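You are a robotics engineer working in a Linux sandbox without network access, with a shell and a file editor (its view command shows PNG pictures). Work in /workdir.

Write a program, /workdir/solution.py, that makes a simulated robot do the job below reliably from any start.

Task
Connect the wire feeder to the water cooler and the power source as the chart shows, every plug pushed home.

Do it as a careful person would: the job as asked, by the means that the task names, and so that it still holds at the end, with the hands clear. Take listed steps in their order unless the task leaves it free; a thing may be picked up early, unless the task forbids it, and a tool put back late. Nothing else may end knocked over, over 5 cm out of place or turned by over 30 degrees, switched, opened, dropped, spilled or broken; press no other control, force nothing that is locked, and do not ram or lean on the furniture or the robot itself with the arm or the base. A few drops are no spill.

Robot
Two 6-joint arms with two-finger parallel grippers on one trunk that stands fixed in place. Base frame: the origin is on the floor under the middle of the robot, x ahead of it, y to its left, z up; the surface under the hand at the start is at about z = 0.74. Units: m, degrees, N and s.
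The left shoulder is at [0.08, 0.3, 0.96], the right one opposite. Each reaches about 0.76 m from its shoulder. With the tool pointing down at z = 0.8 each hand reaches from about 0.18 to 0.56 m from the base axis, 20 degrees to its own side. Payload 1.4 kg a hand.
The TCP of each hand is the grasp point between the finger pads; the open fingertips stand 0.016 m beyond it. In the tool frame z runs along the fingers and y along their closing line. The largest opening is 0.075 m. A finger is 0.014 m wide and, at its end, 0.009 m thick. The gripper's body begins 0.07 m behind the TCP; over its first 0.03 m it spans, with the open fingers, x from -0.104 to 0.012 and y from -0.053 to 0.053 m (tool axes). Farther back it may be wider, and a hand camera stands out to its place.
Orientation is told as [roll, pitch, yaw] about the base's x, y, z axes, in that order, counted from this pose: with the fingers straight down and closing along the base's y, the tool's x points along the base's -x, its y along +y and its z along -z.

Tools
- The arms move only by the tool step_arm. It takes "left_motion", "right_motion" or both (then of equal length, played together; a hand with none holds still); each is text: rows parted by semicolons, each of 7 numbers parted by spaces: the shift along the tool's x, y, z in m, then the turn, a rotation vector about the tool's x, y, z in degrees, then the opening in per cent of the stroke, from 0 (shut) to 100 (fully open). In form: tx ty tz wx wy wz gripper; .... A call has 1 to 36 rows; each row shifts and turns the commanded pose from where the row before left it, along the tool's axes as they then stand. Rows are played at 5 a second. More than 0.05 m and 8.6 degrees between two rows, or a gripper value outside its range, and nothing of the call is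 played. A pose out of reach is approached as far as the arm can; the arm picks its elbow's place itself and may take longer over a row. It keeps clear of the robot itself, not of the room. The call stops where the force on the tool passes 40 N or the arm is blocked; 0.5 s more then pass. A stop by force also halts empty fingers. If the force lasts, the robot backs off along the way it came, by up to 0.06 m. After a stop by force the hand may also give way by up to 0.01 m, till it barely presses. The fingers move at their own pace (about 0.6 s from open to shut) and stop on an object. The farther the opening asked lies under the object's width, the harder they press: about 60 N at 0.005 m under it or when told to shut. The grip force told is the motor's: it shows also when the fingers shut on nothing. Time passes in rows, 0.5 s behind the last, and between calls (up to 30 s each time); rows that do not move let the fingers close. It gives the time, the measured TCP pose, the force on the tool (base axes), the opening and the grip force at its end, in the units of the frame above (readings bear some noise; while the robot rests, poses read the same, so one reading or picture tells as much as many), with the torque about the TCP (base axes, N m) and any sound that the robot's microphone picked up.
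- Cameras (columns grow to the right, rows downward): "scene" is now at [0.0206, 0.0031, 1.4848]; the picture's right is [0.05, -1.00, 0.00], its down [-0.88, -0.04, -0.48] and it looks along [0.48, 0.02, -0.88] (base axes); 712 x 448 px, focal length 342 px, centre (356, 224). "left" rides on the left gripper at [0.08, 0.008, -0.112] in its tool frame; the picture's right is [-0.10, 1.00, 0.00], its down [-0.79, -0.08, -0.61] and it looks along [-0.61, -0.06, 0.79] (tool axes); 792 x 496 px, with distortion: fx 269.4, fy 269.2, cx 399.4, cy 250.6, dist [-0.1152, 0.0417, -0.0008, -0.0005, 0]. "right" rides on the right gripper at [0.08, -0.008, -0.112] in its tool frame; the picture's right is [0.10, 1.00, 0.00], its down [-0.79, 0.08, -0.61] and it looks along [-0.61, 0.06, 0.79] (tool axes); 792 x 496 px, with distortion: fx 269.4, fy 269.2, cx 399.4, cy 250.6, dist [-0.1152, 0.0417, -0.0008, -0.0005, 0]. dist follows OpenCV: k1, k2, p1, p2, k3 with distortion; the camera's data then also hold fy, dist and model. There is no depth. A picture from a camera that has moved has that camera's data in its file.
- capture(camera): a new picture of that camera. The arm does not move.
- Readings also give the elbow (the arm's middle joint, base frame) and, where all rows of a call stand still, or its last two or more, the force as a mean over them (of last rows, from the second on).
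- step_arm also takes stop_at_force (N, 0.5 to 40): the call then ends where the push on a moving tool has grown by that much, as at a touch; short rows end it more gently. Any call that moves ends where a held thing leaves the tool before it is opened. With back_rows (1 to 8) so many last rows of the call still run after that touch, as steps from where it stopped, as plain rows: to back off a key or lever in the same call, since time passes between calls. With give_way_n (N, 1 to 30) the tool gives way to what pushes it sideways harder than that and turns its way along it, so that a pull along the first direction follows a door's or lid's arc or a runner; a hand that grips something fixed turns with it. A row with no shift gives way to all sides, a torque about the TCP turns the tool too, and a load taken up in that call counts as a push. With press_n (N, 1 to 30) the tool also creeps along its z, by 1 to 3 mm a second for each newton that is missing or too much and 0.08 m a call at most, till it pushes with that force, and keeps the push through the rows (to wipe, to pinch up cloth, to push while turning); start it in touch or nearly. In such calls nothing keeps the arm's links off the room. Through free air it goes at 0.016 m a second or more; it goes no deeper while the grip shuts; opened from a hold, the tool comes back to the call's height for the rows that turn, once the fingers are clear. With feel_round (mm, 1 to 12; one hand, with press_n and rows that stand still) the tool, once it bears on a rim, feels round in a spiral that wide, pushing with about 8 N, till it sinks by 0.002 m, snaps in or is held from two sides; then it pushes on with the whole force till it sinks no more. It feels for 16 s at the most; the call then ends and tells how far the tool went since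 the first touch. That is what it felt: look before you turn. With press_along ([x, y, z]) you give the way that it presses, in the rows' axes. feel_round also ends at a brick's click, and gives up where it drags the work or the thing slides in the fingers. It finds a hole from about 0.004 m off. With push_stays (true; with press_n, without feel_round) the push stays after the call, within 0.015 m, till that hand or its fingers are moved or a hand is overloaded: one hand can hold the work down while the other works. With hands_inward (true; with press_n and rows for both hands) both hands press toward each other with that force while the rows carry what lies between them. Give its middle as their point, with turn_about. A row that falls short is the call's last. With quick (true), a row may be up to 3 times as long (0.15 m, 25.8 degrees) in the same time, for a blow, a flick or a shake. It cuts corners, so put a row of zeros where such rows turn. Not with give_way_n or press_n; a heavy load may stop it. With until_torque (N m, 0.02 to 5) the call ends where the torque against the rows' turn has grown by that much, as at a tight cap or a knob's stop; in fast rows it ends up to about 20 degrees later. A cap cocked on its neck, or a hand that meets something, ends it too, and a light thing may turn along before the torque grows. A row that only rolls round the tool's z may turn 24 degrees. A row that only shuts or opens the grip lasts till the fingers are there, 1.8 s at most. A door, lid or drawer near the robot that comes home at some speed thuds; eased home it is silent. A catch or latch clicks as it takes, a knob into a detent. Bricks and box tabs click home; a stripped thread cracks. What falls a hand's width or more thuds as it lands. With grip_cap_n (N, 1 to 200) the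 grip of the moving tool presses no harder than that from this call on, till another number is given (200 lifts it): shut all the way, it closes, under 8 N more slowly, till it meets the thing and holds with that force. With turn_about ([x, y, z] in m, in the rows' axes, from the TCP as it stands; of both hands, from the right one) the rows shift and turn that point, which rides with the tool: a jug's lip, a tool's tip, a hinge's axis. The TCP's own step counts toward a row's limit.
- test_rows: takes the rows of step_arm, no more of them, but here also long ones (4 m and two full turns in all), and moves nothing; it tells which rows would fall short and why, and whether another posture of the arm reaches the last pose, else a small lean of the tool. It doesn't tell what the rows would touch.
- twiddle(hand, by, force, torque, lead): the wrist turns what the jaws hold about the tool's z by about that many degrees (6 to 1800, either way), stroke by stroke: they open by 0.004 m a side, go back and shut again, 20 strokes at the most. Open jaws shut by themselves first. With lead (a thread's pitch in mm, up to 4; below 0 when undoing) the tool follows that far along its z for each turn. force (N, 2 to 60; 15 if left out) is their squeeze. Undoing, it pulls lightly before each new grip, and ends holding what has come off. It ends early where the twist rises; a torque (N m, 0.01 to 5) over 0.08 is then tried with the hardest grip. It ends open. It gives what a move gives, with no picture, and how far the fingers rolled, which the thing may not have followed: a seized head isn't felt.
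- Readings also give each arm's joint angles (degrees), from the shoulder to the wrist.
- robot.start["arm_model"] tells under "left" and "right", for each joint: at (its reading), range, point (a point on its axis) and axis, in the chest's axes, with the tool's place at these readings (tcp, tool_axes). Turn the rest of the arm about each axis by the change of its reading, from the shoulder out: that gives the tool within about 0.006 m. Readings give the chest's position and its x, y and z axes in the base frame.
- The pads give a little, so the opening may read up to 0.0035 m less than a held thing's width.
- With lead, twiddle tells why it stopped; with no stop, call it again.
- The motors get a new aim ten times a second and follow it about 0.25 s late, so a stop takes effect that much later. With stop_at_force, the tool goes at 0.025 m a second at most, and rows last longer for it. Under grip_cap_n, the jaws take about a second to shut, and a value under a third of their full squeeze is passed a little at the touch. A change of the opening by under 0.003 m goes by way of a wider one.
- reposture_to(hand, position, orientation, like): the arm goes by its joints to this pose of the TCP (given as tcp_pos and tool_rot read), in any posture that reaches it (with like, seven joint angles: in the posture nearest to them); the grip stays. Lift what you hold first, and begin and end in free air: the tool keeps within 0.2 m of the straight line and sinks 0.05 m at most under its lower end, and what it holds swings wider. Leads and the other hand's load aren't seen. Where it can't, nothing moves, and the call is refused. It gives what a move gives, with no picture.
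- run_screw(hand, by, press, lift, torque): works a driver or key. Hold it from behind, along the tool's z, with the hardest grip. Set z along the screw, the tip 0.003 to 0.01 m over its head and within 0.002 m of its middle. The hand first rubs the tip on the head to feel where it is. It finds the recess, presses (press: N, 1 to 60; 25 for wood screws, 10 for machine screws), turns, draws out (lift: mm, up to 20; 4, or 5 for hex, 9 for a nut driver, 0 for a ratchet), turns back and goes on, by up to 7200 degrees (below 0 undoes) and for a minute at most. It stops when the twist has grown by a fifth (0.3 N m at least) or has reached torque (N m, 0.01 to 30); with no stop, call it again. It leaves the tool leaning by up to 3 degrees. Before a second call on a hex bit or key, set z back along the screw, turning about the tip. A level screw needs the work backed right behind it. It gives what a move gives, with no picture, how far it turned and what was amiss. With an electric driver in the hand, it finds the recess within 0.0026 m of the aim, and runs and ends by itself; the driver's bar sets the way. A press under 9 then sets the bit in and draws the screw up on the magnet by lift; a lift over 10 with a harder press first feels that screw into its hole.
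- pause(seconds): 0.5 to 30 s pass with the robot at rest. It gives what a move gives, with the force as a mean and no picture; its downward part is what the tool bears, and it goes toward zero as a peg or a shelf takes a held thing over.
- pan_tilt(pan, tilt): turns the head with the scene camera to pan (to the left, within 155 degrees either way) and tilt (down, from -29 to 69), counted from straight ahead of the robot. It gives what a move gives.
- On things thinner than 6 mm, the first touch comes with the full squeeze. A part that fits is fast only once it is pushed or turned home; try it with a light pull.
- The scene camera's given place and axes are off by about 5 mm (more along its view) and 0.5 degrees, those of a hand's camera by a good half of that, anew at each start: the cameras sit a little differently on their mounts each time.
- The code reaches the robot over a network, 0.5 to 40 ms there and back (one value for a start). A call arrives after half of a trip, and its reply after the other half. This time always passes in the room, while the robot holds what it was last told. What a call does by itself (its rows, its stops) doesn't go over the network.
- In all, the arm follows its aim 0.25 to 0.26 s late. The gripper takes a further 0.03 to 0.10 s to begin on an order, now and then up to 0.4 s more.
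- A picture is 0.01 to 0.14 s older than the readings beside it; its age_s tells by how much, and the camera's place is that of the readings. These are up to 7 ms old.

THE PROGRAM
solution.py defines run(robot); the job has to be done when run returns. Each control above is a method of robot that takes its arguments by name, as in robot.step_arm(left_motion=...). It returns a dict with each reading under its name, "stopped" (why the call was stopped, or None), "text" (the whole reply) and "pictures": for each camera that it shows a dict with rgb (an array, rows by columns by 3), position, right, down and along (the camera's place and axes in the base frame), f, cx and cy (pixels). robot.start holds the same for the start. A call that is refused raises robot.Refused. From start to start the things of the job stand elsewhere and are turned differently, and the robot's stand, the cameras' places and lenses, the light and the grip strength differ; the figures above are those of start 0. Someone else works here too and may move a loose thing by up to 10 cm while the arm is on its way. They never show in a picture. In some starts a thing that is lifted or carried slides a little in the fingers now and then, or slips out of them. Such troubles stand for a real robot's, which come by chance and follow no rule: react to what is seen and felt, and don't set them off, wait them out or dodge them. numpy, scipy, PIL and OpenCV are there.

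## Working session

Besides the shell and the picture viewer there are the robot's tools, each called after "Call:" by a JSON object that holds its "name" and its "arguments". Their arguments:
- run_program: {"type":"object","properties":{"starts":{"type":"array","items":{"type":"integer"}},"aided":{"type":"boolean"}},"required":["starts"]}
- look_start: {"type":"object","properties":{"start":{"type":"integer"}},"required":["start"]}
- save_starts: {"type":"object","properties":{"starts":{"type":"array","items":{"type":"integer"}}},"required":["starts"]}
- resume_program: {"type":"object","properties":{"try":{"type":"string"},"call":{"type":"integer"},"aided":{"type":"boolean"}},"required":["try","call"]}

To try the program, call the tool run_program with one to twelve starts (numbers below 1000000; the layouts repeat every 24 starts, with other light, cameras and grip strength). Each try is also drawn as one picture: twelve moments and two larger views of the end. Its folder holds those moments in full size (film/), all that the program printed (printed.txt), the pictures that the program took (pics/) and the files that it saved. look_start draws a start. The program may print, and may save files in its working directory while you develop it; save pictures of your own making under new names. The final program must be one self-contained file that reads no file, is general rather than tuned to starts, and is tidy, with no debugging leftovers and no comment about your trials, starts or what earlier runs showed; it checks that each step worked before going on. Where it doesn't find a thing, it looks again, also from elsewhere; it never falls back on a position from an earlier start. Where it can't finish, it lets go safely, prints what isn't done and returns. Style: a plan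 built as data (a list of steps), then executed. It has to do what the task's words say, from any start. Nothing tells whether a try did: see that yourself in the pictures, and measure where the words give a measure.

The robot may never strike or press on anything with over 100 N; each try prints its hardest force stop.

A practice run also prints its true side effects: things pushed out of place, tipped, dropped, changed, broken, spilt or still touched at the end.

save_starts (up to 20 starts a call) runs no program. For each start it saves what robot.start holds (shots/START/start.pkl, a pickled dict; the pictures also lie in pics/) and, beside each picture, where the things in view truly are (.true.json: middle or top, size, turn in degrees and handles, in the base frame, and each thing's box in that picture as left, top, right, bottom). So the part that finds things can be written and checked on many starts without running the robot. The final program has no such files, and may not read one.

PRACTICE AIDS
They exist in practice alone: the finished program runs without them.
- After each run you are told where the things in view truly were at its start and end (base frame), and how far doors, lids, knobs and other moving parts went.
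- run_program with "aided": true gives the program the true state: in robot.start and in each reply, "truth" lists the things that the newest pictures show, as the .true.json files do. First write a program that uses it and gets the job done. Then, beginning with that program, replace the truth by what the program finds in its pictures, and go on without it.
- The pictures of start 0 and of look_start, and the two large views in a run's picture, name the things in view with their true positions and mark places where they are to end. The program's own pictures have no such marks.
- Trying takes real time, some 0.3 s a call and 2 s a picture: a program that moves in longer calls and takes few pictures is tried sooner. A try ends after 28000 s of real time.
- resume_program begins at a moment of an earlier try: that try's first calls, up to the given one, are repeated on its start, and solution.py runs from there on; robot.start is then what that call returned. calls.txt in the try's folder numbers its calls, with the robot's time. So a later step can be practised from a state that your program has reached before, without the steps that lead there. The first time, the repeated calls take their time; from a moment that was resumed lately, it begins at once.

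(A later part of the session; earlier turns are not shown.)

```bash
cd /workdir; cat src/p4*.py
```

```text
# ------------------------------------------------------------------------------ plugs and cables

SPINE_STEP = 0.012
PLUG_MATCH = 0.25


def parts_met(lead, plugs, origin, rays):
    """For each plug pose (at its tip, x ahead) and each ray, the part that it meets first, or -1."""
    start = apply(np.swapaxes(plugs.axes, -1, -2), origin - plugs.at).astype(np.float32)
    ox, oy, oz = start.T[..., None]
    dx, dy, dz = np.moveaxis((np.swapaxes(plugs.axes, -1, -2) @ rays.T).astype(np.float32), 1, 0)
    square = dy * dy + dz * dz
    closest = -(oy * dy + oz * dz) / square
    miss = (oy * dz - oz * dy) ** 2 / square
    nearest, met = np.full(dx.shape, np.inf, np.float32), np.full(dx.shape, -1)
    for index, (front, back, first, last, _) in enumerate(lead.parts):
        half = np.sqrt(np.maximum((((first + last) / 2 * MM) ** 2 - miss) / square, 0))
        a, b = (-front * MM - ox) / dx, (-back * MM - ox) / dx
        enter = np.maximum(closest - half, np.minimum(a, b))
        hit = (enter < np.minimum(closest + half, np.maximum(a, b))) & (enter < nearest)
        nearest, met = np.where(hit, enter, nearest), np.where(hit, index, met)
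    return met


def fit_plug(sight, lead, pose_at, spread, firmness):
    """Fits a plug's shape, posed by pose_at(x), to a picture. Returns its pose and a match from -1 to 1."""
    match = sight.matcher(lead, pose_at(np.zeros((1, len(spread))))[0], 2 * spread[1] + 0.002)
    best, _ = climb(lambda x: match(pose_at(x)) - firmness * np.square(x / spread).sum(1), np.zeros(len(spread)), spread,
                    rounds=8, keep=5, brood=14)
    return pose_at(best[None])[0], float(match(pose_at(best[None]))[0])


def fit_hanging(sights, lead, guess, doubt):
    """Fits a plug in the air, whose place is known but for so much doubt, to pictures. Returns its pose, its cable's and a match."""
    middle = level(lead.length / 2, 0, 0, 0)
    cable = replace(lead, parts=((0, 120, *lead.parts[-1][2:]),), radius=lead.cable_radius)
    spread = np.array([0.004, 0.003, 0.004, 3 * DEG, 3 * DEG, 2 * DEG, 2 * DEG])

    def poses(x):
        plugs = (guess @ middle.inverse()).nudged(np.insert(x[:, :5], 3, 0, axis=1)) @ middle
        return plugs, (plugs @ level(-lead.length, 0, 0, 0)).nudged(np.column_stack([0 * x[:, :4], x[:, 5:]]))

    def resemblance(x):
        return sum(sight.resembles(lead, poses(x)[0]) for sight in sights) - np.square(x[:, :3] / doubt) @ [3, 1, 1]

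    def match(x):
        return np.mean([matcher(pose) for pair in matchers for matcher, pose in zip(pair, poses(x))], 0)

    across = np.arange(-doubt, doubt, max(0.004, doubt / 20))
    best, _ = climb(resemblance, grid(across[::2] * 0.6, across, across, *[[0]] * 4), spread * (np.arange(7) < 5), rounds=5)
    for share in (1, 0.4):
        plugs, cables = poses(best[None])
        matchers = [(sight.matcher(lead, plugs[0], 0.008 * share), sight.matcher(cable, cables[0], 0.014 * share)) for sight in sights]
        best, _ = climb(lambda x: match(x) - 0.002 * np.square(x / spread)[:, 3:].sum(1), best, share * spread, rounds=7, keep=5, brood=18)
    plugs, cables = poses(best[None])
    return plugs[0], cables[0], float(match(best[None])[0])


def find_hanging(sight, lead, guess, doubt):
    """A hanging plug as one picture shows it, and how credible that is."""
    plug, _, match = fit_hanging([sight], lead, guess, doubt)
    return plug, match - sight.blends_in(lead, plug)


def held_plug(view, lead, plug):
    """A held plug's pose, slid along its z and tipped as its top shows from behind against a blank panel.

    The front rim is the first edge that is met on the way down, and the rear is where it gets dark.
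    """
    rises, around = np.arange(0.02, -0.016, -0.0002), np.linspace(-26, 26, 9) * DEG

    def shades(image, behind, radius):
        arc = np.column_stack([np.full(9, -behind), radius * np.sin(around), radius * np.cos(around)])
        pixels = view.project(plug.points(arc + rises[:, None, None] * UP))[0]
        return np.log(sample(cv2.GaussianBlur(image, (0, 0), 0.7), pixels) + 25).mean(2), pixels[:, 4, 1]

    without_print = cv2.morphologyEx(view.rgb, cv2.MORPH_CLOSE, cv2.getStructuringElement(cv2.MORPH_ELLIPSE, (7, 7)))
    shade, rows = shades(without_print, lead.body[0], lead.radius)
    slope = shade[6:] - shade[:-6]
    change = np.abs(slope[14:] - median_filter(slope, (17, 1), mode="nearest")[:-14]).mean(1)
    enough = np.maximum(0.033 + 40 * (rises[22:] - 0.006).clip(0), 0.4 * maximum_filter1d(change, 9, origin=-4)[:-2])
    rim = np.argmax(change[:-2] > enough) + 22
    rear_shade, rear_rows = shades(view.rgb, lead.body[1], lead.rear)
    below = np.flatnonzero(rear_rows < rows[rim])[:75]
    dark = rear_shade[below].mean(1)
    rear = rises[below[np.argmax(dark < 0.7 * dark.min() + 0.3 * shade[rim - 14].mean())]]
    tipping = max((rises[rim] - rear) / np.diff(lead.body)[0], -3 * DEG)
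    return plug.nudged([0, 0, rear + tipping * lead.body[1], 0, -tipping, 0])


def plug_probes(lead):
    """(behind the tip, to the side, toward the camera, weight) of test points on and round a plug, by look."""
    probes = {part[4]: [] for part in lead.parts}
    for front, back, first, last, look in lead.parts:
        radius, body = (first + last) / 2 * MM, first * MM > 0.9 * lead.radius and look == lead.look
        for behind in np.linspace(front + 3, back - 3, 4 if body else 2) * MM:
            probes[look].append((behind, 0, radius, 1 if body else 1.5))
            for way in (-1, 1):
                if body:
                    probes[look].append((behind, way * 0.65 * radius, 0.75 * radius, 1))
                    probes[look].append((behind, way * (radius + 0.004), 0, -0.5))
                elif look == lead.look or front == 0:
                    probes[lead.look].append((behind, way * (radius + 0.005), 0, -0.5))
    probes[lead.look].append((-0.006, 0, 0, -1))
    return {look: np.array(points) for look, points in probes.items()}


@dataclass
class Sighting:
    """One end of a lead: poses along it from the plug's tip backward, and which of them were seen."""
    plug: Pose
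    match: float
    spine: Pose
    behind: np.ndarray
    shown: np.ndarray
    bench: "Bench" = field(repr=False)

    @property
    def credit(self):
        """The match, less something where no cable shows right behind the plug."""
        return self.match - 0.3 * (1 - self.shown[self.behind > 0.085][:8].mean())

    @property
    def course(self):
        """Points close together from the plug's tip to where the cable no longer shows."""
        corners = np.vstack([self.plug.at, self.spine.at[:np.argmax(np.cumsum(self.shown - 0.4)) + 1]])
        return outline(corners, 0.003)[:, 0]


class Sight:
    """What one picture shows where it is not hidden."""

    def __init__(self, view, evidence=None):
        self.view = view
        self.evidence = evidence or view.evidence_aloft()

    def shows(self, look, points):
        """From -1 to 1: whether these points have that look; 0 where they cannot be seen."""
        uv, inside = self.view.project(points)
        return 2 * sample(self.evidence[look], uv) * inside

    def spill(self, look, points):
        """From 0 to 1: whether that look, or one like it, goes on at these points beside a lead."""
        return sample(self.view.looks["neutral" if look in ("dark", "light") else look], self.view.project(points)[0])

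    def blends_in(self, lead, plug):
        """From 0 to 1: whether what lies to the left and right of a plug looks just like it."""
        flanks = grid(-lead.length * np.array([0.1, 0.4, 0.7, 1]), np.array([-1, 1]) * (lead.radius + 0.01), [0])
        return self.spill(lead.look, plug.points(flanks)).mean()

    def resembles(self, lead, plugs):
        """A quick and rough measure of how much there seems to be a plug at these poses."""
        aside = unit(np.cross(plugs.ahead, self.view.pose.at - plugs.at))
        frames = Pose(plugs.at, np.stack([-plugs.ahead, aside, np.cross(aside, plugs.ahead)], -1))
        return sum(self.shows(look, frames.points(at[:, :3])) @ at[:, 3] for look, at in plug_probes(lead).items())

    def matcher(self, lead, guess, slack):
        """A function that tells from -1 to 1 how well plugs at poses near the guess match the picture."""
        view, room = self.view, lead.radius + slack
        near = np.zeros(view.robot.shape, np.uint8)
        fill_hull(near, view.project(guess.points(grid((-lead.parts[-1][1] * MM - 0.004, 0.008), (-room, room), (-room, room))))[0])
        rows, columns = np.nonzero(near)
        if len(rows) < 20:
            return lambda plugs: np.zeros(len(plugs.at))
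        pick = RANDOM.integers(len(rows), size=2500)
        uv = np.column_stack([columns[pick], rows[pick]]) + RANDOM.uniform(-0.5, 0.5, (len(pick), 2))
        rays = view.rays_at(uv)
        gains = np.array([sample(self.evidence[part[4]], uv) for part in lead.parts] + [np.zeros(len(uv))])
        area = max(1, (parts_met(lead, guess[None], view.pose.at, rays) >= 0).sum())
        return lambda plugs: 2 * gains[parts_met(lead, plugs, view.pose.at, rays), np.arange(len(uv))].sum(1) / area


class Bench(Sight):
    """What one picture shows of the bench top."""

    def __init__(self, view, calibration, seated=()):
        rays = view.rays(2)
        reach = (TABLE + 0.015 - view.pose.at[2]) / np.minimum(rays[..., 2], -1e-3)
        cooler = calibration.panel("cooler")
        zones = Box(cooler, (-0.40, -0.98, -0.1), (-0.02, WALL, 0.1)), Box(cooler, (-0.1, -0.76, -0.1), (0.16, WALL, 0.1))
        hidden = np.all([zone.distance(view.pose.at + rays * reach[..., None]) > 0 for zone in zones], 0)
        for box in calibration.boxes(seated):
            hidden |= box.hit_by(view.pose.at, rays) < reach
        super().__init__(view, view.evidence(view.robot | view.enlarged(hidden), 0.5))
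        self.found = {}

    def spots(self, look, height, radius, count):
        """Places on the bench, the thickest patches of that look first."""
        rows, columns = np.nonzero(self.evidence[look] > 0.1)
        if len(rows) == 0:
            return np.zeros((0, 3))
        pick = RANDOM.permutation(len(rows))[:20000]
        rays = self.view.rays_at(np.column_stack([columns[pick], rows[pick]]))
        points = self.view.pose.at + rays * ((height - self.view.pose.at[2]) / np.minimum(rays[:, 2:], -1e-3))
        points = points[np.unique(np.rint(points / 0.005), axis=0, return_index=True)[1]]
        ring = spin(2, np.arange(8) * np.pi / 4)[..., 0]
        inner, outer = (self.shows(look, points[:, None] + k * radius * ring).mean(1) for k in (0.7, 3))
        return points[np.argsort(0.6 * outer - inner)[:count]]

    def plugs(self, lead):
        """The plugs of this lead that lie in view, as (pose, match), the best first."""
        height = TABLE + lead.radius
        middle = np.array([-lead.body.mean(), 0, 0])

        def pose_at(x):
            return level(x[:, 0], x[:, 1], height, x[:, 2]) @ Pose(-middle, np.eye(3))

        def score(x):
            return self.resembles(lead, pose_at(x))

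        spots = self.spots(lead.look, height, lead.radius, 300)
        starts = np.array([(x, y, heading) for x, y, _ in spots for heading in np.arange(20) * np.pi / 10])
        marks = score(starts) if len(starts) else np.zeros(0)
        found = []
        while len(found) < 3 and (marks > 0).any():
            close = np.linalg.norm(starts[:, :2] - starts[np.argmax(marks), :2], axis=1) < 0.03
            x, _ = climb(score, starts[close], [0.003, 0.003, 6 * DEG], rounds=5)
            marks[close | (np.linalg.norm(starts[:, :2] - x[:2], axis=1) < 0.03)] = -1
            plug, match = fit_plug(self, lead, lambda d: pose_at(x + d), np.array([0.002, 0.002, 3 * DEG]), 0.001)
            found.append((plug, match - self.blends_in(lead, plug)))
        found.sort(key=lambda plug: -plug[1])
        middles = [plug.points([middle])[0] for plug, _ in found]
        return [found[i] for i in range(len(found))
                if all(np.linalg.norm(middles[i] - better) > 0.035 for better in middles[:i])]

    def trace(self, lead, start, length):
        """Follows a cable along the x of the start pose. Returns poses along it and how well each shows."""
        height, side = TABLE + lead.cable_radius, lead.cable_radius + 0.007
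        paths = np.array([[[start.at[0], start.at[1], start.heading, 0, 0]]])
        marks = np.zeros(1)
        bends = np.arange(-4, 5) * 5 * DEG
        for _ in range(round(length / SPINE_STEP)):
            parent, bend = np.repeat(np.arange(len(paths)), len(bends)), np.tile(bends, len(paths))
            x, y, heading, last_bend, _ = paths[parent, -1].T
            heading = heading + bend
            step = level(x + SPINE_STEP * np.cos(heading), y + SPINE_STEP * np.sin(heading), height, heading)
            shown = self.shows(lead.look, step.points([(-0.006, 0, 0), (0, 0.002, 0), (0, -0.002, 0)])).mean(1)
            spill = self.spill(lead.look, step.points([(0, side, 0), (0, -side, 0)])).max(1)
            shown = np.where(shown > 0, shown * (1 - 0.9 * spill), np.maximum(shown, -0.5))
            marks = marks[parent] + shown - 2 * bend ** 2 - 2 * (bend - last_bend) ** 2
            paths = np.concatenate([paths[parent], np.column_stack([step.at[:, :2], heading, bend, shown])[:, None]], 1)
            order = np.argsort(-marks)
            cells = np.rint(paths[order, -1, :3] / [0.003, 0.003, 8 * DEG])
            keep = order[np.sort(np.unique(cells, axis=0, return_index=True)[1])[:120]]
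            paths, marks = paths[keep], marks[keep]
        x, y, heading, _, shown = paths[0, 1:].T
        return level(x, y, height, heading), shown

    def sighting(self, lead, plug, match):
        """A plug in view with the cable behind it."""
        rear = plug @ level(-lead.length, 0, 0, np.pi)
        cable, shown = self.trace(lead, rear, CABLE_LENGTH)
        on_plug = np.arange(lead.pin + 0.014, lead.length - 0.004, 0.008)
        spine = level(*np.vstack([plug.at - on_plug[:, None] * plug.ahead, cable.at]).T,
                      np.r_[np.full(len(on_plug), plug.heading), cable.heading + np.pi])
        behind = np.r_[on_plug, lead.length + SPINE_STEP * np.arange(1, len(shown) + 1)]
        return Sighting(plug, match, spine, behind, np.r_[np.ones(len(on_plug)), shown] > 0.3, self)

    def ends(self, lead):
        """The sightings of this lead's plugs, the most credible first."""
        if lead.look not in self.found:
            ends = [self.sighting(lead, plug, match) for plug, match in self.plugs(lead) if match > PLUG_MATCH]
            self.found[lead.look] = sorted((end for end in ends if end.credit > PLUG_MATCH - 0.1), key=lambda end: -end.credit)
        return list(self.found[lead.look])

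    def crossing(self, upper, lower):
        """The points where one lead lies on another."""
        over, under = (np.vstack([np.zeros((0, 3))] + [end.course for end in self.ends(lead)[:2]]) for lead in (upper, lower))
        points = over[(distances(over[:, :2], under[:, :2]) < 0.004).any(1)]
        return points if (self.shows(upper.look, points) - self.shows(lower.look, points)).sum() > 0 else points[:0]

    def lost_ends(self, lead):
        """Where a cable in view passes out of sight, each taken as an end with its plug just beyond."""
        spots = self.spots(lead.look, TABLE + lead.cable_radius, lead.cable_radius, 300)
        if len(spots) < 10:
            return []
        index, heading = grid(np.arange(len(spots)), np.arange(18) * np.pi / 18).T
        seeds = level(*spots[index.astype(int)].T, heading)
        shown = self.shows(lead.look, seeds.points(grid(np.arange(-0.03, 0.031, 0.006), (-0.011, 0, 0.011), [0])))
        seed = seeds[np.argmax(shown.reshape(len(index), -1, 3).mean(1) @ [-0.5, 1, -0.5])]
        ends = []
        for way in (0, np.pi):
            cable, shown = self.trace(lead, seed @ level(0, 0, 0, way), CABLE_LENGTH)
            last = np.argmax(np.cumsum(shown - 0.15))
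            end = self.sighting(lead, cable[last] @ level(lead.length + 0.01, 0, 0, 0), 0.0)
            end.shown &= end.behind > lead.length
            if end.shown.sum() > 6:
                ends.append(end)
        return ends

    def plug_near(self, lead, plug):
        """The plug that lies about where it is expected, and its match."""
        middle = level(lead.length / 2, 0, 0, 0)
        return fit_plug(self, lead, lambda x: plug @ middle.inverse() @ level(x[:, 0], x[:, 1], 0, x[:, 2]) @ middle,
                        np.array([0.006, 0.006, 4 * DEG]), 0.01)

    def cable_near(self, lead, pose):
        """The stretch of cable that lies nearest to where it is expected, and how well it shows."""
        along = np.linspace(-0.025, 0.025, 9)

        def pose_at(x):
            return pose @ level(0, x[:, 0], 0, x[:, 1])

        def score(x):
            stretch = pose_at(x)
            on = self.shows(lead.look, stretch.points(grid(along, np.array([-0.7, 0, 0.7]) * lead.cable_radius, [0])))
            beside = self.spill(lead.look, stretch.points(grid(along, np.array([-2, 2]) * lead.cable_radius, [0])))
            return on.mean(1) - beside.mean(1) - 4 * np.abs(x[:, 0])

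        x, shown = climb(score, grid(np.arange(-0.03, 0.031, 0.002), np.arange(-24, 25, 8) * DEG), [0.001, 3 * DEG], 4)
        return pose_at(x[None])[0], shown

    def clutter(self, lead, poses, places):
        """From 0 to 1: how much of other leads lies at these places (ahead, aside) about the poses."""
        points = poses.points(np.concatenate([places, np.zeros_like(places[..., :1])], -1))
        points[..., 2] = TABLE + 0.006
        looks = {other.look for other in LEADS.values()} - {lead.look}
        return np.minimum(3 * np.max([self.shows(look, points) for look in looks], 0).clip(0).mean(-1), 1)
```

```bash
cd /workdir; cat src/p5*.py
```

```text
# ------------------------------------------------------------------------------ moving the arms

PARKED = np.array([0, -15, 78, 62, 90, 0]) * DEG
JOINT_LEVER = np.array([0.4, 0.45, 0.35, 0.25, 0.2, 0.12])
ROW_SHIFT, ROW_TURN = 0.048, 8.4 * DEG
FINGER_COUNT = 2 * len(FINGER_BALLS)


class Setback(Exception):
    """Something did not work out; the step can be tried again."""


class Snag(Setback):
    """A move was stopped."""


def other(side):
    return "left" if side == "right" else "right"


def rows_needed(start, end):
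    cosine = (np.sum(start.axes * end.axes, (-2, -1)) - 1) / 2
    return np.maximum(np.linalg.norm(end.at - start.at, axis=-1) / ROW_SHIFT,
                      np.arccos(np.clip(cosine, -1, 1)) / ROW_TURN)


class Body:
    """The robot's readings and commands. Its poses are as the arms read them, not calibrated."""

    def __init__(self, robot):
        self.robot = robot
        self.popped = False
        self.note(robot.start)
        self.aim = dict(self.read)
        self.grip = {side: STROKE for side in SIDES}

    def note(self, reply):
        self.read, self.opening, self.force = {}, {}, {}
        for side in SIDES:
            turned = Rotation.from_euler("xyz", reply[side + "_tool_rot"], degrees=True).as_matrix()
            self.read[side] = Pose(np.array(reply[side + "_tcp_pos"], float), turned @ np.diag([-1.0, 1, -1]))
            self.opening[side] = float(reply[side + "_opening"])
            self.force[side] = np.array(reply[side + "_contact_force"], float)
        self.heard = " ".join(line for line in reply["text"].splitlines() if line.startswith("heard"))
        self.popped |= "pop" in self.heard

    def play(self, paths, pace=1.0, rest=0, **options):
        """Takes the commanded poses, in step, along straight lines through the paths, then rests for some rows."""
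        rows = {side: [] for side in paths}
        for poses in zip(*paths.values()):
            count = int(max(rows_needed(self.aim[side], pose) for side, pose in zip(paths, poses)) / pace) + 1
            for side, pose in zip(paths, poses):
                line = self.aim[side].toward(pose, np.linspace(0, 1, count + 1))
                steps = line[:-1].inverse() @ line[1:]
                rows[side] += list(np.column_stack([steps.at, turn_vector(steps.axes) / DEG]))
                self.aim[side] = pose
        texts = {side: [" ".join(f"{value:.5f}" for value in (*row, min(100 * self.grip[side] / STROKE, 100)))
                        for row in rows[side] + [np.zeros(6)] * rest] for side in paths}
        for first in range(0, max(map(len, texts.values())), 36):
            try:
                reply = self.robot.step_arm(**{side + "_motion": ";".join(texts[side][first:first + 36]) for side in paths}, **options)
                self.note(reply)
                trouble = reply["stopped"]
            except self.robot.Refused as refusal:
                trouble = f"refused: {refusal}"
            if trouble:
                self.aim.update({side: self.read[side] for side in paths})
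                raise Snag(f"a move was {trouble}")

    def move(self, paths, **options):
        """Like play, but counted from where the tools have got to, which takes out their lag."""
        self.aim.update({side: self.read[side] for side in paths})
        self.play(paths, **options)

    def wait(self, seconds):
        self.note(self.robot.pause(seconds=seconds))

    def set_grip(self, side, opening):
        self.grip[side] = opening
        self.play({side: []}, rest=2)


def gap_between(balls, far_balls):
    """How much farther apart two arms are than they have to be."""
    (centres, radii), (far_centres, far_radii) = balls, far_balls
    apart = np.linalg.norm(centres[..., ::2, None, :] - far_centres[..., None, ::2, :], axis=-1)
    return (apart - radii[::2, None] - far_radii[::2]).min((-2, -1)) - 0.03


def socket_outlet(calibration, colour, machine):
    """Where the cable leaves a plug that sits in this socket."""
    lead = LEADS[colour]
    return calibration.socket(machine, colour) @ level(lead.pin - lead.length, 0, 0, np.pi)


def hanging_loop(first, last):
    """Points along the drooping cable between two outlets."""
    t = np.linspace(0, 1, 24)[:, None]
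    arm = 0.75 * (CABLE_LENGTH - 0.7 * np.linalg.norm(first.at - last.at))
    bulge = 3 * t * (1 - t) * arm * ((1 - t) * first.ahead + t * last.ahead)
    return first.at + t * t * (3 - 2 * t) * (last.at - first.at) + bulge - 0.05 * (4 * t * (1 - t)) ** 1.5 * UP


def dangling(outlets, length):
    """Poses, with x onward, along a cable that hangs free from an outlet. The first index counts along it."""
    lengths = np.linspace(0, length, 31).reshape((-1,) + (1,) * outlets.heading.ndim)
    slant = np.arccos(np.clip(-outlets.ahead[..., 2], -1, 1)) * np.exp(-lengths / BEND_LENGTH)
    steps = np.stack([np.sin(slant), 0 * slant, -np.cos(slant)], -1) * length / 30
    return Pose(outlets.at, spin(2, outlets.heading)) @ Pose(np.cumsum(steps, 0) - (steps + steps[0]) / 2, spin(1, np.pi / 2 - slant))


class Room:
    """What one arm has to keep clear of: firm things, the other arm's balls, and the leads that hang from their sockets."""

    def __init__(self, side, calibration, seated, far_balls=None, far_lead=-UP):
        self.side, self.calibration, self.far_balls = side, calibration, far_balls
        self.firm = [*calibration.boxes(seated), *TRUNK, *SHOULDERS,
                     Box(calibration.panel("cooler"), (-0.5, WALL + 0.02, -1), (1, 1, 1))]
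        outlets = [[socket_outlet(calibration, *end) for end in seated if end[0] == colour] for colour in LEADS]
        self.loops = np.vstack([far_lead] + [hanging_loop(ends[0], ends[-1]) for ends in outlets if ends])

    def leeway(self, q):
        """How far the joints are from their limits, counted as a gap."""
        read = self.calibration.read_joints(self.side, q)
        return 0.15 * np.minimum(read - JOINT_RANGE[:, 0], JOINT_RANGE[:, 1] - read).min(-1) - overstretched(q)

    def reaches(self, tools):
        return self.leeway(self.calibration.joints(self.side, tools)) > 0.002

    def least_turn(self, angles, tools_at):
        """For many tool poses that depend on an angle: the smallest that lets the arm reach at ease, and its merit."""
        angles = np.array(angles) * DEG
        leeway = np.array([self.leeway(self.calibration.joints(self.side, tools_at(angle))) for angle in angles])
        merit = np.where(leeway > 0.002, np.minimum(leeway - 0.014, 0), -1) - 0.012 * np.abs(angles)[:, None]
        return angles[merit.argmax(0)], merit.max(0)

    def clearance(self, q, opening):
        """The least gap between the arm and anything firm."""
        centres, radii = self.calibration.balls(self.side, q, opening)
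        gap = np.min([box.distance(centres) for box in self.firm], 0)
        gap[..., -len(WRIST_BALLS) - 9:] -= 0.006
        gap[..., -2:] += 0.05
        over_bench = centres[..., 2] - TABLE + 0.03 * (np.arange(len(radii)) < FINGER_COUNT)
        least = np.minimum((np.minimum(gap, over_bench) - radii).min(-1), self.leeway(q))
        return least if self.far_balls is None else np.minimum(least, gap_between((centres, radii), self.far_balls))

    def clearance_at(self, tools, opening):
        return self.clearance(self.calibration.joints(self.side, tools), opening)

    def across_to_loops(self, spines, alongs):
        """The least distance, seen from above, between the hanging leads and some points along each spine."""
        return distances(spines.points(grid(alongs, [0], [0]))[..., :2], self.loops[:, :2]).min((-2, -1))

    def gap_to_loops(self, tools, balls):
        """The least gap between the hanging leads and some balls (x, y, z, radius) that ride on the tool."""
        return (distances(tools.points(balls[:, :3]), self.loops).min(-1) - balls[:, 3]).min(-1) - 0.012


@dataclass
class Mover:
    """An arm about to move. Its load is some points, in the tool's frame, on a lead that it carries: the first on the cable."""
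    room: Room
    opening: float
    load: np.ndarray


class Router:
    """Finds clear ways for one arm or for both. Joint angles have one row for each mover.

    Where two movers carry a lead, or one does and its other end is tied to a place, the ends stay within the tether's length.
    """

    def __init__(self, movers, ties, tether):
        self.movers, self.ties, self.tether = movers, ties, tether
        self.calibration = movers[0].room.calibration
        self.sides = [mover.room.side for mover in movers]

    def tools(self, q):
        return [self.calibration.tool(side, q[..., i, :]) for i, side in enumerate(self.sides)]

    def joints(self, tools):
        return np.stack([self.calibration.joints(side, tool) for side, tool in zip(self.sides, tools)], -2)

    def gaps(self, q):
        """Columns of gaps that must stay open, followed by each mover's gap to the lying and hanging leads."""
        firm, soft, ties = [], [], list(self.ties)
        for i, (mover, tool) in enumerate(zip(self.movers, self.tools(q))):
            firm.append(mover.room.clearance(q[:, i], mover.opening))
            balls = np.vstack([hand_balls(mover.opening), np.column_stack([mover.load, np.full(len(mover.load), 0.02)])])
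            low = (tool.points(balls[:, :3])[..., 2] - balls[:, 3]).min(1) - TABLE - 0.025
            soft.append(np.minimum(mover.room.gap_to_loops(tool, balls), low) + 0.01)
            if len(mover.load):
                carried = tool.points(mover.load)
                firm.append(np.min([carried[..., 2] - TABLE] + [box.distance(carried) - 0.008 for box in mover.room.firm], 0)[:, 1:].min(1))
                ties.append(carried[:, 0])
        if len(self.movers) == 2:
            firm.append(gap_between(*(self.calibration.balls(side, q[:, i], 0.03) for i, side in enumerate(self.sides))))
        if len(ties) == 2:
            firm.append(self.tether - np.linalg.norm(ties[0] - ties[1], axis=-1))
        return np.stack(firm + soft, -1)

    def climb_out(self, q):
        """The joint angles straight above these, for each mover as far up as is clear and is needed."""
        count, heights = len(self.movers), []
        for i in range(count):
            lifts = 0.01 * np.arange(15)[:, None] * (np.arange(count) == i)
            gap = self.gaps(self.joints([tool.moved(lift[:, None] * UP) for tool, lift in zip(self.tools(q), lifts.T)]))
            fine = (gap >= np.minimum(gap[0] - 0.003, 0.012))[:, :-count].all(1) & np.r_[True, gap[:-1, i - count] < 0.02]
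            heights.append(0.01 * max(np.argmin(np.r_[fine, False]) - 1, 0))
        return self.joints([tool.moved(height * UP) for tool, height in zip(self.tools(q), heights)])

    def straight(self, start, goal, shares):
        """Joint angles along the way on which the tools go straight."""
        return self.joints([a.toward(b, shares) for a, b in zip(self.tools(start), self.tools(goal))])

    def rows_between(self, start, goal):
        rows = max(rows_needed(a, b) for a, b in zip(self.tools(start), self.tools(goal)))
        return self.straight(start, goal, np.linspace(0, 1, int(np.ceil(rows / 0.9 - 0.001)) + 1))[1:]

    def route(self, start, goal):
        """Joint angles, a row apart, along a clear way that rises out of the leads and sinks among them upright."""
        rise, descent = self.climb_out(start), self.climb_out(goal)
        for margin, mind_leads in ((0.02, True), (0.012, True), (0.012, False), (0.005, False)):
            detour = self.detour(rise, descent, margin, mind_leads)
            if detour is not None:
                corners = [start, rise, *detour, descent, goal]
                return np.vstack([self.rows_between(a, b) for a, b in zip(corners[:-1], corners[1:])])
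        raise Setback("there is no clear way")

    def vias(self, start, goal):
        """Random joint angles round the way that is straight in the joints, and round the one that is straight in the room."""
        shares = RANDOM.uniform(size=200)
        vias = RANDOM.permutation(np.vstack([start + shares[:, None, None] * (goal - start), self.straight(start, goal, shares)]))
        vias[::2, -1] = RANDOM.permutation(vias[::2, -1])
        vias += RANDOM.uniform(0, 0.7, (400, 1, 1)) ** 3 * (PARKED - vias) * [0, 1, 1, 1, 0, 0]
        return vias + RANDOM.uniform(0, 0.25, (400, 1, 1)) ** 2 * RANDOM.normal(size=vias.shape) / JOINT_LEVER

    def detour(self, start, goal, margin, mind_leads):
        """Corners between two sets of joint angles that keep the gaps open by a margin, except near the ends; or None."""
        def distance(a, b):
            return np.linalg.norm((a - b) * JOINT_LEVER, axis=-1).max(-1)

        ends = np.array([start, goal])
        at_ends = self.gaps(ends)

        def clear(q):
            wanted = np.minimum((at_ends + 0.1 * distance(q[:, None], ends)[..., None]).min(1) - 0.003, margin)
            wanted[:, -len(self.movers):] -= 0.007 if mind_leads else 1
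            return (self.gaps(q) >= wanted).all(1)

        def passable(a, b):
            line = self.straight(a, b, np.linspace(0, 1, int(distance(a, b) / 0.015) + 3))
            return (np.abs(np.diff(line, axis=0)) < 20 * DEG).all() and clear(line).all()

        for lift in (0, 0.03, 0.06, 0.09):
            over_start, over_goal = self.joints([tool.moved(lift * UP) for tool in self.tools(ends)])
            if passable(over_start, over_goal) and passable(start, over_start) and passable(over_goal, goal):
                return [over_start, over_goal]
        vias = self.vias(start, goal)
        nodes = np.vstack([ends, vias[clear(vias)][:40]])
        cost = distance(nodes[:, None], nodes) ** 1.2 + 0.02
        checked = set()
        for _ in range(80):
            onward = dijkstra(cost, indices=1, return_predecessors=True)[1]
            if onward[0] < 0:
                break
            chain = [0]
            while chain[-1] != 1:
                chain.append(onward[chain[-1]])
            for a, b in set(zip(chain[:-1], chain[1:])) - checked:
                if not passable(nodes[a], nodes[b]):
                    cost[a, b] = cost[b, a] = np.inf
                    break
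                checked.add((a, b))
            else:
                return nodes[chain[1:-1]]
        return None
```

```bash
cd /workdir; cat src/p6*.py
```

```text
# ------------------------------------------------------------------------------ choosing holds

ENOUGH_ROOM = 0.002
PLENTY_OF_ROOM = 0.014
HIGH_MIDDLE = np.array([0.29, 0.0, 1.155])  # where a lead is held between both hands, over everything
DOWNWARD = Pose(np.zeros(3), spin(1, np.pi / 2))


def grasp(spine, radius, lean, roll):
    """The tool that holds a lying lead there, with a fingertip on the bench, and the tool lifted from there."""
    axes = tool_axes(spine.heading, lean, roll)
    upward = (spin(2, spine.heading) @ spin(0, roll))[..., 2]
    height = 0.003 * np.abs(axes[..., 2, 0]) + (radius + 0.003) * np.abs(axes[..., 2, 1]) - 0.017 * axes[..., 2, 2]
    tool = Pose(spine.at + ((TABLE + height - spine.at[..., 2]) / upward[..., 2])[..., None] * upward, axes)
    return tool, tool.moved(0.065 * upward - 0.012 * spine.ahead)


def open_for(radius):
    return 2 * radius + 0.013


@dataclass
class Hold:
    """A way to hold one end of a lead, so far behind the plug's tip: ready for a socket, or just so as to move it.

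    The spine is the pose on the lead between the fingers, with x toward the tip. The hand faces the same way unless it is
    flipped. The cable is what there is of it between the hold and the lead's other plug. The plug is in the tool's frame.
    """
    side: str
    colour: str
    behind: float
    radius: float
    lean: float
    flip: float = 0.0
    roll: float = 0.0
    cable: float = CABLE_LENGTH
    sighting: Sighting = None
    spine: Pose = None
    merit: float = 0.0
    ready: bool = False
    plug: Pose = None
    width: float = 0.0
    pushes: int = 0

    @property
    def lead(self):
        return LEADS[self.colour]

    @property
    def machine(self):
        return machine_for(self.colour, self.side)

    def tools_at(self, spine, roll=None):
        return grasp(spine @ level(0, 0, 0, self.flip), self.radius, self.lean, self.roll if roll is None else roll)

    @property
    def in_hand(self):
        """The spine in the tool's frame."""
        spine = level(0, 0, TABLE + self.radius, 0)
        return self.tools_at(spine, 0.0)[0].inverse() @ spine

    def outlet(self, spine):
        """Where the cable sets out toward the lead's other end."""
        return spine @ level(min(self.behind - self.lead.length, 0), 0, 0, np.pi)

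    @property
    def hanging_length(self):
        return self.cable + self.lead.length

    @property
    def load(self):
        tip = self.in_hand.points([(min(self.behind, 0.12), 0, 0)])
        return np.vstack([self.outlet(self.in_hand).points([(STIFF_END, 0, 0)]), tip])


def ready_hold(side, colour):
    lead = LEADS[colour]
    return Hold(side, colour, lead.hold_at, lead.radius, lead.lean, ready=True)


def machine_for(colour, side):
    """Each hand serves that one of a lead's two machines which stands more to its side."""
    machines = [name for name in MACHINES if name in dict(CHART[colour])]
    return machines[side == "right"]


def tether_length(cable):
    return cable - 2 * STIFF_END - 0.02


def station(calibration, side):
    """Where a plug's tip is best laid by the arm on that side: out at the end of the row of machines, pointing away."""
    if side == "left":
        return calibration.front @ level(-0.19, bench_end(calibration) - 0.03, 0, np.pi / 2)
    return calibration.front @ level(-0.18, -0.5, 0, -np.pi / 2)


def bench_end(calibration):
    return (calibration.front.inverse() @ calibration.panel("cooler")).at[1] + WALL


def off_the_bench(calibration, points):
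    """How far points lie outside the free strip between the machines and the bench's edge."""
    return Box(calibration.front, (-0.22, -0.62, -1), (-0.07, bench_end(calibration) - 0.02, 1)).distance(points).clip(0)


def nominal_plug(lead):
    """Where a plug lies in the tool's frame when it is held ready."""
    tool, _ = grasp(level(0, 0, TABLE + lead.radius, 0), lead.radius, lead.lean, 0.0)
    return tool.inverse() @ level(lead.hold_at, 0, TABLE + lead.radius, 0)


def room_to_grasp(room, tools, radius):
    opening = open_for(np.max(radius))
    return np.minimum(np.minimum(*(room.clearance_at(tool, opening) for tool in tools)), PLENTY_OF_ROOM)


def crowding(room, bench, lead, spine, radius, tool):
    """How much other leads are in the way of a hand that comes down on this one, counted as a loss of room."""
    beside = grid((-0.006, 0.002, 0.01), (-0.012, -0.006, 0.006, 0.012))
    beside = beside + np.asarray(radius)[..., None, None] * np.sign(beside) * [0, 1]
    camera = tool @ level(*GRIPPER_BALLS[-1, :3], 0)
    under_camera = bench.clutter(lead, Pose(camera.at, spine.axes), grid((-0.012, 0, 0.012), (-0.016, -0.008, 0, 0.008, 0.016)))
    return (0.018 * bench.clutter(lead, spine, beside) + 0.008 * under_camera * (camera.at[..., 2] < TABLE + 0.045)
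            + 0.5 * (0.005 - room.gap_to_loops(tool, hand_balls(0.03))).clip(0, 0.05))


def plug_crowding(bench, lead, plug):
    """The same for other leads that a plug rests on or against."""
    return 0.012 * bench.clutter(lead, plug, grid(-lead.length * np.linspace(0, 1.2, 7), np.linspace(-1, 1, 5) * (lead.radius + 0.003)))


def plugging_pose(room, lead, socket, held):
    """The socket, rolled about its axis so that the hand has most room. If the hand would meet the panel, it is also tipped."""
    rolls, tips = grid(np.arange(-50, 51, 5), (0, 2, 4)).T * DEG
    mouths = socket @ Pose(np.zeros(3), spin(0, rolls) @ spin(1, -tips))
    gap = np.min([room.clearance_at(mouths.moved(depth * socket.ahead) @ held.inverse(), opening)
                  for depth, opening in ((lead.pin, open_for(lead.radius)), (-0.04, 2 * lead.radius))], 0)
    gap[overstretched(room.calibration.joints(room.side, mouths.moved(0.04 * socket.ahead) @ held.inverse()))] = -1
    return mouths[np.argmax(np.minimum(gap, 0.008) + 2 * np.minimum(gap - 0.003, 0) - 0.005 * np.abs(rolls) - 0.12 * tips)]


def moving_holds(room, colour, sighting):
    """The holds for hoisting a lead or for laying its end elsewhere."""
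    lead = LEADS[colour]
    on_body = sighting.behind < lead.body[1] - 0.004
    usable = np.flatnonzero(sighting.shown & (on_body | (sighting.behind > lead.length + 0.015)))
    usable = np.r_[usable[:10], usable[10:24:2]]
    index, flip, lean, roll = grid(usable, (0, np.pi), np.arange(-20, 41, 20) * DEG, np.arange(-30, 31, 15) * DEG).T
    index = index.astype(int)
    spine, behind = sighting.spine[index], sighting.behind[index]
    radius = np.where(on_body, lead.radius, lead.cable_radius)[index]
    tools = grasp(spine @ level(0, 0, 0, flip), radius, lean, roll)
    gap = room_to_grasp(room, tools, radius)
    under_loop = np.minimum.accumulate(room.across_to_loops(sighting.spine, [0, 0.03]))[index] < 0.012
    merit = (gap - 0.03 * roll ** 2 - 0.005 * np.abs(roll) - 0.002 * np.abs(lean) - 0.05 * behind - 0.1 * (behind - 0.14).clip(0)
             - 0.015 * under_loop - crowding(room, sighting.bench, lead, spine, radius, tools[0]))
    pinches = on_body[index] | (np.abs(roll) < 20 * DEG)
    cable = CABLE_LENGTH - (behind - lead.length).clip(0)
    return [Hold(room.side, colour, behind[i], radius[i], lean[i], flip[i], roll[i], cable[i], sighting, spine[i], merit[i])
            for i in np.flatnonzero(pinches & (gap > ENOUGH_ROOM))]


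def askew(lead, plug):
    """Whether a held plug lies too far from its place in the fingers to be pushed."""
    error = nominal_plug(lead).inverse() @ plug
    return abs(error.ahead[2]) > np.sin(8.5 * DEG) or abs(error.points([(-lead.hold_at, 0, 0)])[0, 2]) > 0.009


def room_to_hover(room, hold, tools):
    """What there is of room for a hand that holds an end over the bench, as a merit."""
    tips = tools.points(hold.load)[:, 1]
    gap = np.min([room.clearance_at(tools, 2 * hold.radius)] + [box.distance(tips) - 0.01 for box in room.firm], 0)
    balls = np.vstack([hand_balls(2 * hold.radius), np.column_stack([hold.load, [0.01, 0.01]])])
    soft_gap = room.gap_to_loops(tools, balls)
    return np.where(gap > 0.008, np.minimum(gap, 0.02), -1) + np.minimum(soft_gap, 0.01) + 2 * np.minimum(soft_gap, 0)


def room_to_lay(room, bench, hold, spines, roll):
    """What there is of room on the bench for the hand and the end that it lays down, as a merit."""
    tools = hold.tools_at(spines, roll)
    gap = room_to_grasp(room, tools, hold.radius)
    tips = spines @ level(min(hold.behind, 0.2), 0, 0, 0)
    return (np.where(gap > ENOUGH_ROOM, gap / 2, -1) - crowding(room, bench, hold.lead, spines, hold.radius, tools[0]) / 2
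            - (0.02 - np.min([box.distance(tips.at) for box in room.firm], 0)).clip(0) - plug_crowding(bench, hold.lead, tips))


def place_to_lay(room, bench, hold, wanted):
    """The spine and the roll for laying a held end down where there is room, as near as may be to a wanted spine."""
    calibration = room.calibration
    dx, dy, swing = grid(np.arange(-0.3, 0.081, 0.02), np.arange(-0.16, 0.161, 0.02), np.arange(-60, 61, 10) * DEG).T
    spines = level(*wanted.at[:2], TABLE + hold.radius, wanted.heading) @ level(dx, dy, 0, swing)
    plugs = spines @ level(min(hold.behind, 0.2), 0, 0, 0)
    roll, ease = room.least_turn((0, -20, 20), lambda roll: hold.tools_at(spines, roll)[0])
    merit = (-0.06 * np.abs(dx) - 0.04 * np.abs(dy) - 0.012 * np.abs(swing) + ease
             - 0.4 * (off_the_bench(calibration, plugs.at) + off_the_bench(calibration, spines.at))
             - 0.6 * (0.035 - room.across_to_loops(plugs, np.arange(-0.12, 0.01, 0.03))).clip(0))
    keep = np.argsort(0.012 * RANDOM.uniform(size=len(merit)) - merit)[:600]
    spines, plugs, roll = spines[keep], plugs[keep], roll[keep]
    merit = (merit[keep] + room_to_lay(room, bench, hold, spines, roll)
             - 0.02 * bench.clutter(hold.lead, plugs, grid(np.arange(-0.16, 0.01, 0.02), np.arange(-0.03, 0.031, 0.006))))
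    best = np.argmax(merit)
    if merit[best] < -0.5:
        raise Setback("there is no place to lay it down")
    return spines[best], roll[best]


def holding_pose(room, hold, outlets, merit, coming_from=None):
    """The tool pose, with room and at ease, that puts a held end's outlet at the best of these poses.

    A ready hold's camera is beside the cable, which is to droop away from it. Coming from given joint angles, the wrist is
    not to turn by more than its straight way allows.
    """
    tools = outlets @ hold.outlet(hold.in_hand).inverse()
    q = room.calibration.joints(room.side, tools)
    cramped = 0.03 * (-15 * DEG - q[:, 1]).clip(0) + 0.08 * (np.abs(q[:, 4] - np.pi / 2) - 50 * DEG).clip(0)
    merit = merit + np.minimum(room.leeway(q), 0.055) - ~room.reaches(tools) - cramped
    if hold.ready:
        merit += 0.06 * outlets.axes[:, 2, 2].clip(max=0)
    if coming_from is not None:
        merit -= 0.05 * (np.abs(q - coming_from)[:, 3:] - 80 * DEG).clip(0).sum(1)
    keep = np.argsort(-merit)[:600]
    merit = merit[keep] + RANDOM.uniform(0, 0.002, len(keep)) + room_to_hover(room, hold, tools[keep])
    if merit.max() < -0.5:
        raise Setback(f"there is no room for the {room.side} hand with its end")
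    return tools[keep[np.argmax(merit)]]


def following_pose(room, hold, far):
    """Where a hand can hold its end at ease while the cable runs to it from a far outlet."""
    back, left, height, heading = grid(np.arange(0.1, 0.29, 0.02), np.arange(-0.66, 0.61, 0.02), (0.07, 0.1, 0.13, 0.16),
                                       np.arange(-120, 121, 10) * DEG).T
    spines = room.calibration.front @ level(-back, left, TABLE + height - SOCKET_ROW, heading)
    own = hold.outlet(spines)
    chord = own.at - far.at
    leaving, arriving = (wrapped(heading - np.arctan2(chord[:, 1], chord[:, 0])) for heading in (far.heading, spines.heading))
    at_ease = 0.95 * hold.cable * (1 - (2 * leaving ** 2 - leaving * arriving + 2 * arriving ** 2) / 30)
    stretch = np.linalg.norm(chord + STIFF_END * (own.ahead - far.ahead), axis=1) - tether_length(hold.cable)
    crossed = SIDES[room.side] * chord[:, 1] < 0
    merit = (-0.3 * np.abs(np.linalg.norm(chord, axis=1) - at_ease) - (stretch > -0.005) - crossed - 0.1 * height
             - 0.012 * (leaving ** 2 + leaving * arriving + arriving ** 2) - 0.2 * off_the_bench(room.calibration, spines.at))
    keep = np.argsort(-merit)[:12000]
    return holding_pose(room, hold, own[keep], merit[keep])


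def attitudes(dips):
    """Poses at the origin whose x points every way at these dips (degrees), with every roll about it."""
    heading, dip, roll = grid(np.arange(0, 360, 15), dips, np.arange(0, 360, 15)).T * DEG
    return Pose(np.zeros(3), spin(2, heading) @ spin(1, dip) @ spin(0, roll))


def taking_poses(lead, plugs):
    """The tool poses by which a hand comes up to a hanging plug from the side of its z: afar, to either side, near, and holding it."""
    return [plugs @ Pose(MM * np.array([-up, aside, out]), spin(1, swing * DEG)) @ nominal_plug(lead).inverse()
            for up, aside, out, swing in ((40, 0, 85, 20), (25, 45, 65, 12), (25, -45, 65, 12), (10, 0, 40, 6), (0, 0, 0, 0))]


def clear_of_cable(lead, plug, cable):
    """The pose from which to hold a hanging plug: its own, tipped so that the hand's camera does not push a bent cable."""
    grip = plug @ level(-lead.hold_at, 0, 0, 0)
    passing = (grip.inverse() @ cable).points([(-0.12, 0, 0)])[0]
    return grip @ Pose(np.zeros(3), spin(1, np.clip(passing[2] / -passing[0], 0, 3 * DEG))) @ level(lead.hold_at, 0, 0, 0)


def room_to_take(room, lead, plugs):
    """What there is of room for a hand that comes up to hanging plugs. It counts for less where a dark one shows against the trunk.

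    There is none where the wrist is rolled inward, since it would wind up the cable when it rolls back.
    """
    poses = taking_poses(lead, plugs)
    gap = np.min([room.clearance_at(tools, 0.05) for tools in poses], 0).clip(max=0.04)
    if lead.look == "dark":
        eyes = poses[0].points(GRIPPER_BALLS[-1:, :3])
        rays = plugs.points(grid((-0.08, -0.04, 0), (-0.025, 0.025), [0])) - eyes
        gap = np.minimum(gap, 0.04 - 0.03 * np.isfinite(TRUNK[0].hit_by(eyes, rays)).mean(1) ** 0.5)
    return np.where(SIDES[room.side] * room.calibration.joints(room.side, poses[-1])[:, 5] > 0, gap, -1)


def eased(room, lead, plug):
    """A hanging plug that a hand is about to take, rolled a little about its axis if the arm would be cramped."""
    rolls = np.arange(-20, 21, 2) * DEG
    plugs = plug @ Pose(np.zeros(3), spin(0, rolls))
    return plugs[np.argmax(room.clearance_at(taking_poses(lead, plugs)[-1], 0.05).clip(max=0.015) - 0.01 * np.abs(rolls))]


def facing(room, lead, plug):
    """A hanging plug, rolled about its axis so that its z points to the side from which a hand can best take it."""
    rolls = np.arange(-180, 180, 4) * DEG
    plugs = plug @ Pose(np.zeros(3), spin(0, rolls))
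    gap = room_to_take(room, lead, plugs)
    if gap.max() < ENOUGH_ROOM:
        raise Setback("the hanging plug is out of reach")
    return plugs[np.argmax(np.where(gap < ENOUGH_ROOM, -1, gap - 0.004 * np.abs(rolls)))]


def hanging_spot(room, lead, misses):
    """Where a plug is best hung up for this arm to take it: over the middle of the bench, and facing the hand.

    After each miss it is another place.
    """
    way, front = SIDES[room.side], room.calibration.front
    back, aside, heading = grid(np.arange(0.11, 0.22, 0.02), np.arange(-0.1, 0.3, 0.03), np.arange(40, 150, 5) * DEG).T
    plugs = front @ level(-back, way * aside, TABLE + 0.14 - SOCKET_ROW, 0)
    plugs = level(*plugs.at.T, way * heading) @ DOWNWARD
    merit = (room_to_take(room, lead, plugs) + distances(plugs.at, room.loops).min(1).clip(max=0.05)
             - 0.1 * np.abs(back - 0.16) - 0.1 * np.abs(plugs.at[:, 1]) + RANDOM.uniform(0, 0.003 + 0.01 * misses, len(back)))
    return plugs[np.argmax(merit)]


def hoisting_pose(room, hold, spot):
    """Where a hand holds its end so that the other plug hangs at a spot, with the cable bending away from the hand that is to
    take it there. If this hand keeps its hold, the two holds are to twist the cable little."""
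    outlets = attitudes((0, 20, 40, 50, 60, 75))
    outlets = outlets.moved(spot.at - dangling(outlets, hold.hanging_length).at[-1])
    sideways = outlets.ahead * [1, 1, 0]
    merit = 0.015 * (sideways @ spot.axes[:, 2]).clip(max=0) - 0.01 * np.linalg.norm(sideways, axis=1)
    if hold.ready:
        hand_side = outlets.heading - np.arctan2(outlets.axes[:, 2, 1], outlets.axes[:, 2, 2])
        merit += 0.01 * SIDES[hold.side] * wrapped(hand_side - np.pi) + 0.12 * outlets.axes[:, 2, 2].clip(max=0.6)
    return holding_pose(room, hold, outlets, merit)


def shedding_pose(room, hold, outlet, spot, way):
    """Where a hand holds a hanging lead rolled so far to one side that the cable falls off its camera."""
    outlets = attitudes((0, 20, 40))
    outlets = outlets.moved(spot.at - dangling(outlets, hold.hanging_length).at[-1])
    return holding_pose(room, hold, outlets, 0.2 * way * outlets.axes[:, 2, 1] + 0.02 * outlets.ahead @ outlet.ahead)


def shifted_pose(room, hold, outlet, shift):
    """Where a hand holds its end so that the hanging lead is shifted by so much, or by as much as can be."""
    steps = grid(np.linspace(0, 1, 6), np.linspace(0, 1, 6), np.arange(-20, 21, 10) * DEG)
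    shifts = steps[:, [0, 0, 1]] * shift
    outlets = Pose(outlet.at + shifts, spin(2, steps[:, 2]) @ outlet.axes)
    return holding_pose(room, hold, outlets, -0.5 * np.linalg.norm((shift - shifts) * [1, 1, 0.5], axis=1) - 0.05 * np.abs(steps[:, 2]))


def leaving_pose(room, hold, outlet, spot):
    """Where a hand first hoists a lead, if loops lie over it on its way to the spot: short of them. Else None."""
    front = room.calibration.front
    held, wanted = (front.inverse() @ outlet).at[1], (front.inverse() @ spot).at[1]
    way = np.sign(held - wanted)
    loops = way * front.inverse().points(room.loops[1:])[:, 1]
    between = loops[(loops > way * wanted) & (loops < way * held)]
    if len(between) == 0:
        return None
    outlets, beyond = attitudes((0, 20, 40, 60, 75)), between.max() - way * wanted + 0.07
    beyond = beyond + RANDOM.uniform(0, 0.15, len(outlets.at))
    tips = spot.at - 0.05 * UP + way * beyond[:, None] * front.axes[:, 1]
    outlets = outlets.moved(tips - dangling(outlets, hold.hanging_length).at[-1])
    return holding_pose(room, hold, outlets, 0.01 * outlets.ahead @ outlet.ahead - 0.1 * beyond)


def lowering_poses(room, hold, outlet, goal):
    """Poses by which a hand sets a hanging lead's foot down before the machines and then leans the lead toward a goal."""
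    front = room.calibration.front
    foot = front.points([(-0.12, front.inverse().points([outlet.at])[0, 1], TABLE - SOCKET_ROW)])[0]
    for angle in np.array([0, 20, 45]) * DEG:
        slope = np.sin(angle) * unit((goal.at - foot) * [1, 1, 0]) + np.cos(angle) * UP
        outlets = attitudes((0, 20, 40, 60))
        outlets = outlets.moved(foot + (hold.hanging_length - 0.24) * slope - dangling(outlets, 0.2).at[-1])
        yield holding_pose(room, hold, outlets, 0.03 * outlets.axes[:, 2, 2] - 0.05 * outlets.ahead @ slope)


def spread_pose(room, hold, cable):
    """Where a hand holds its end when the lead sags between both hands."""
    inward = np.array([0, -SIDES[hold.side], 0])
    outlets = attitudes((0, 20, 40)).moved(HIGH_MIDDLE - 0.38 * cable * inward)
    return holding_pose(room, hold, outlets, 0.04 * outlets.ahead @ unit(inward - 0.4 * UP))


def releasing_pose(room, hold, far, cable, coming_from):
    """Where a hand can let go of its end so that it hangs still from a far outlet."""
    end = dangling(far, cable - 0.015)[-1]
    outlets = attitudes((-30, -45, -60, -75, -89))
    outlets = outlets.moved(end.at + 0.06 * (-end.ahead - outlets.ahead))
    return holding_pose(room, hold, outlets, -0.05 * outlets.ahead @ end.ahead, coming_from)
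```

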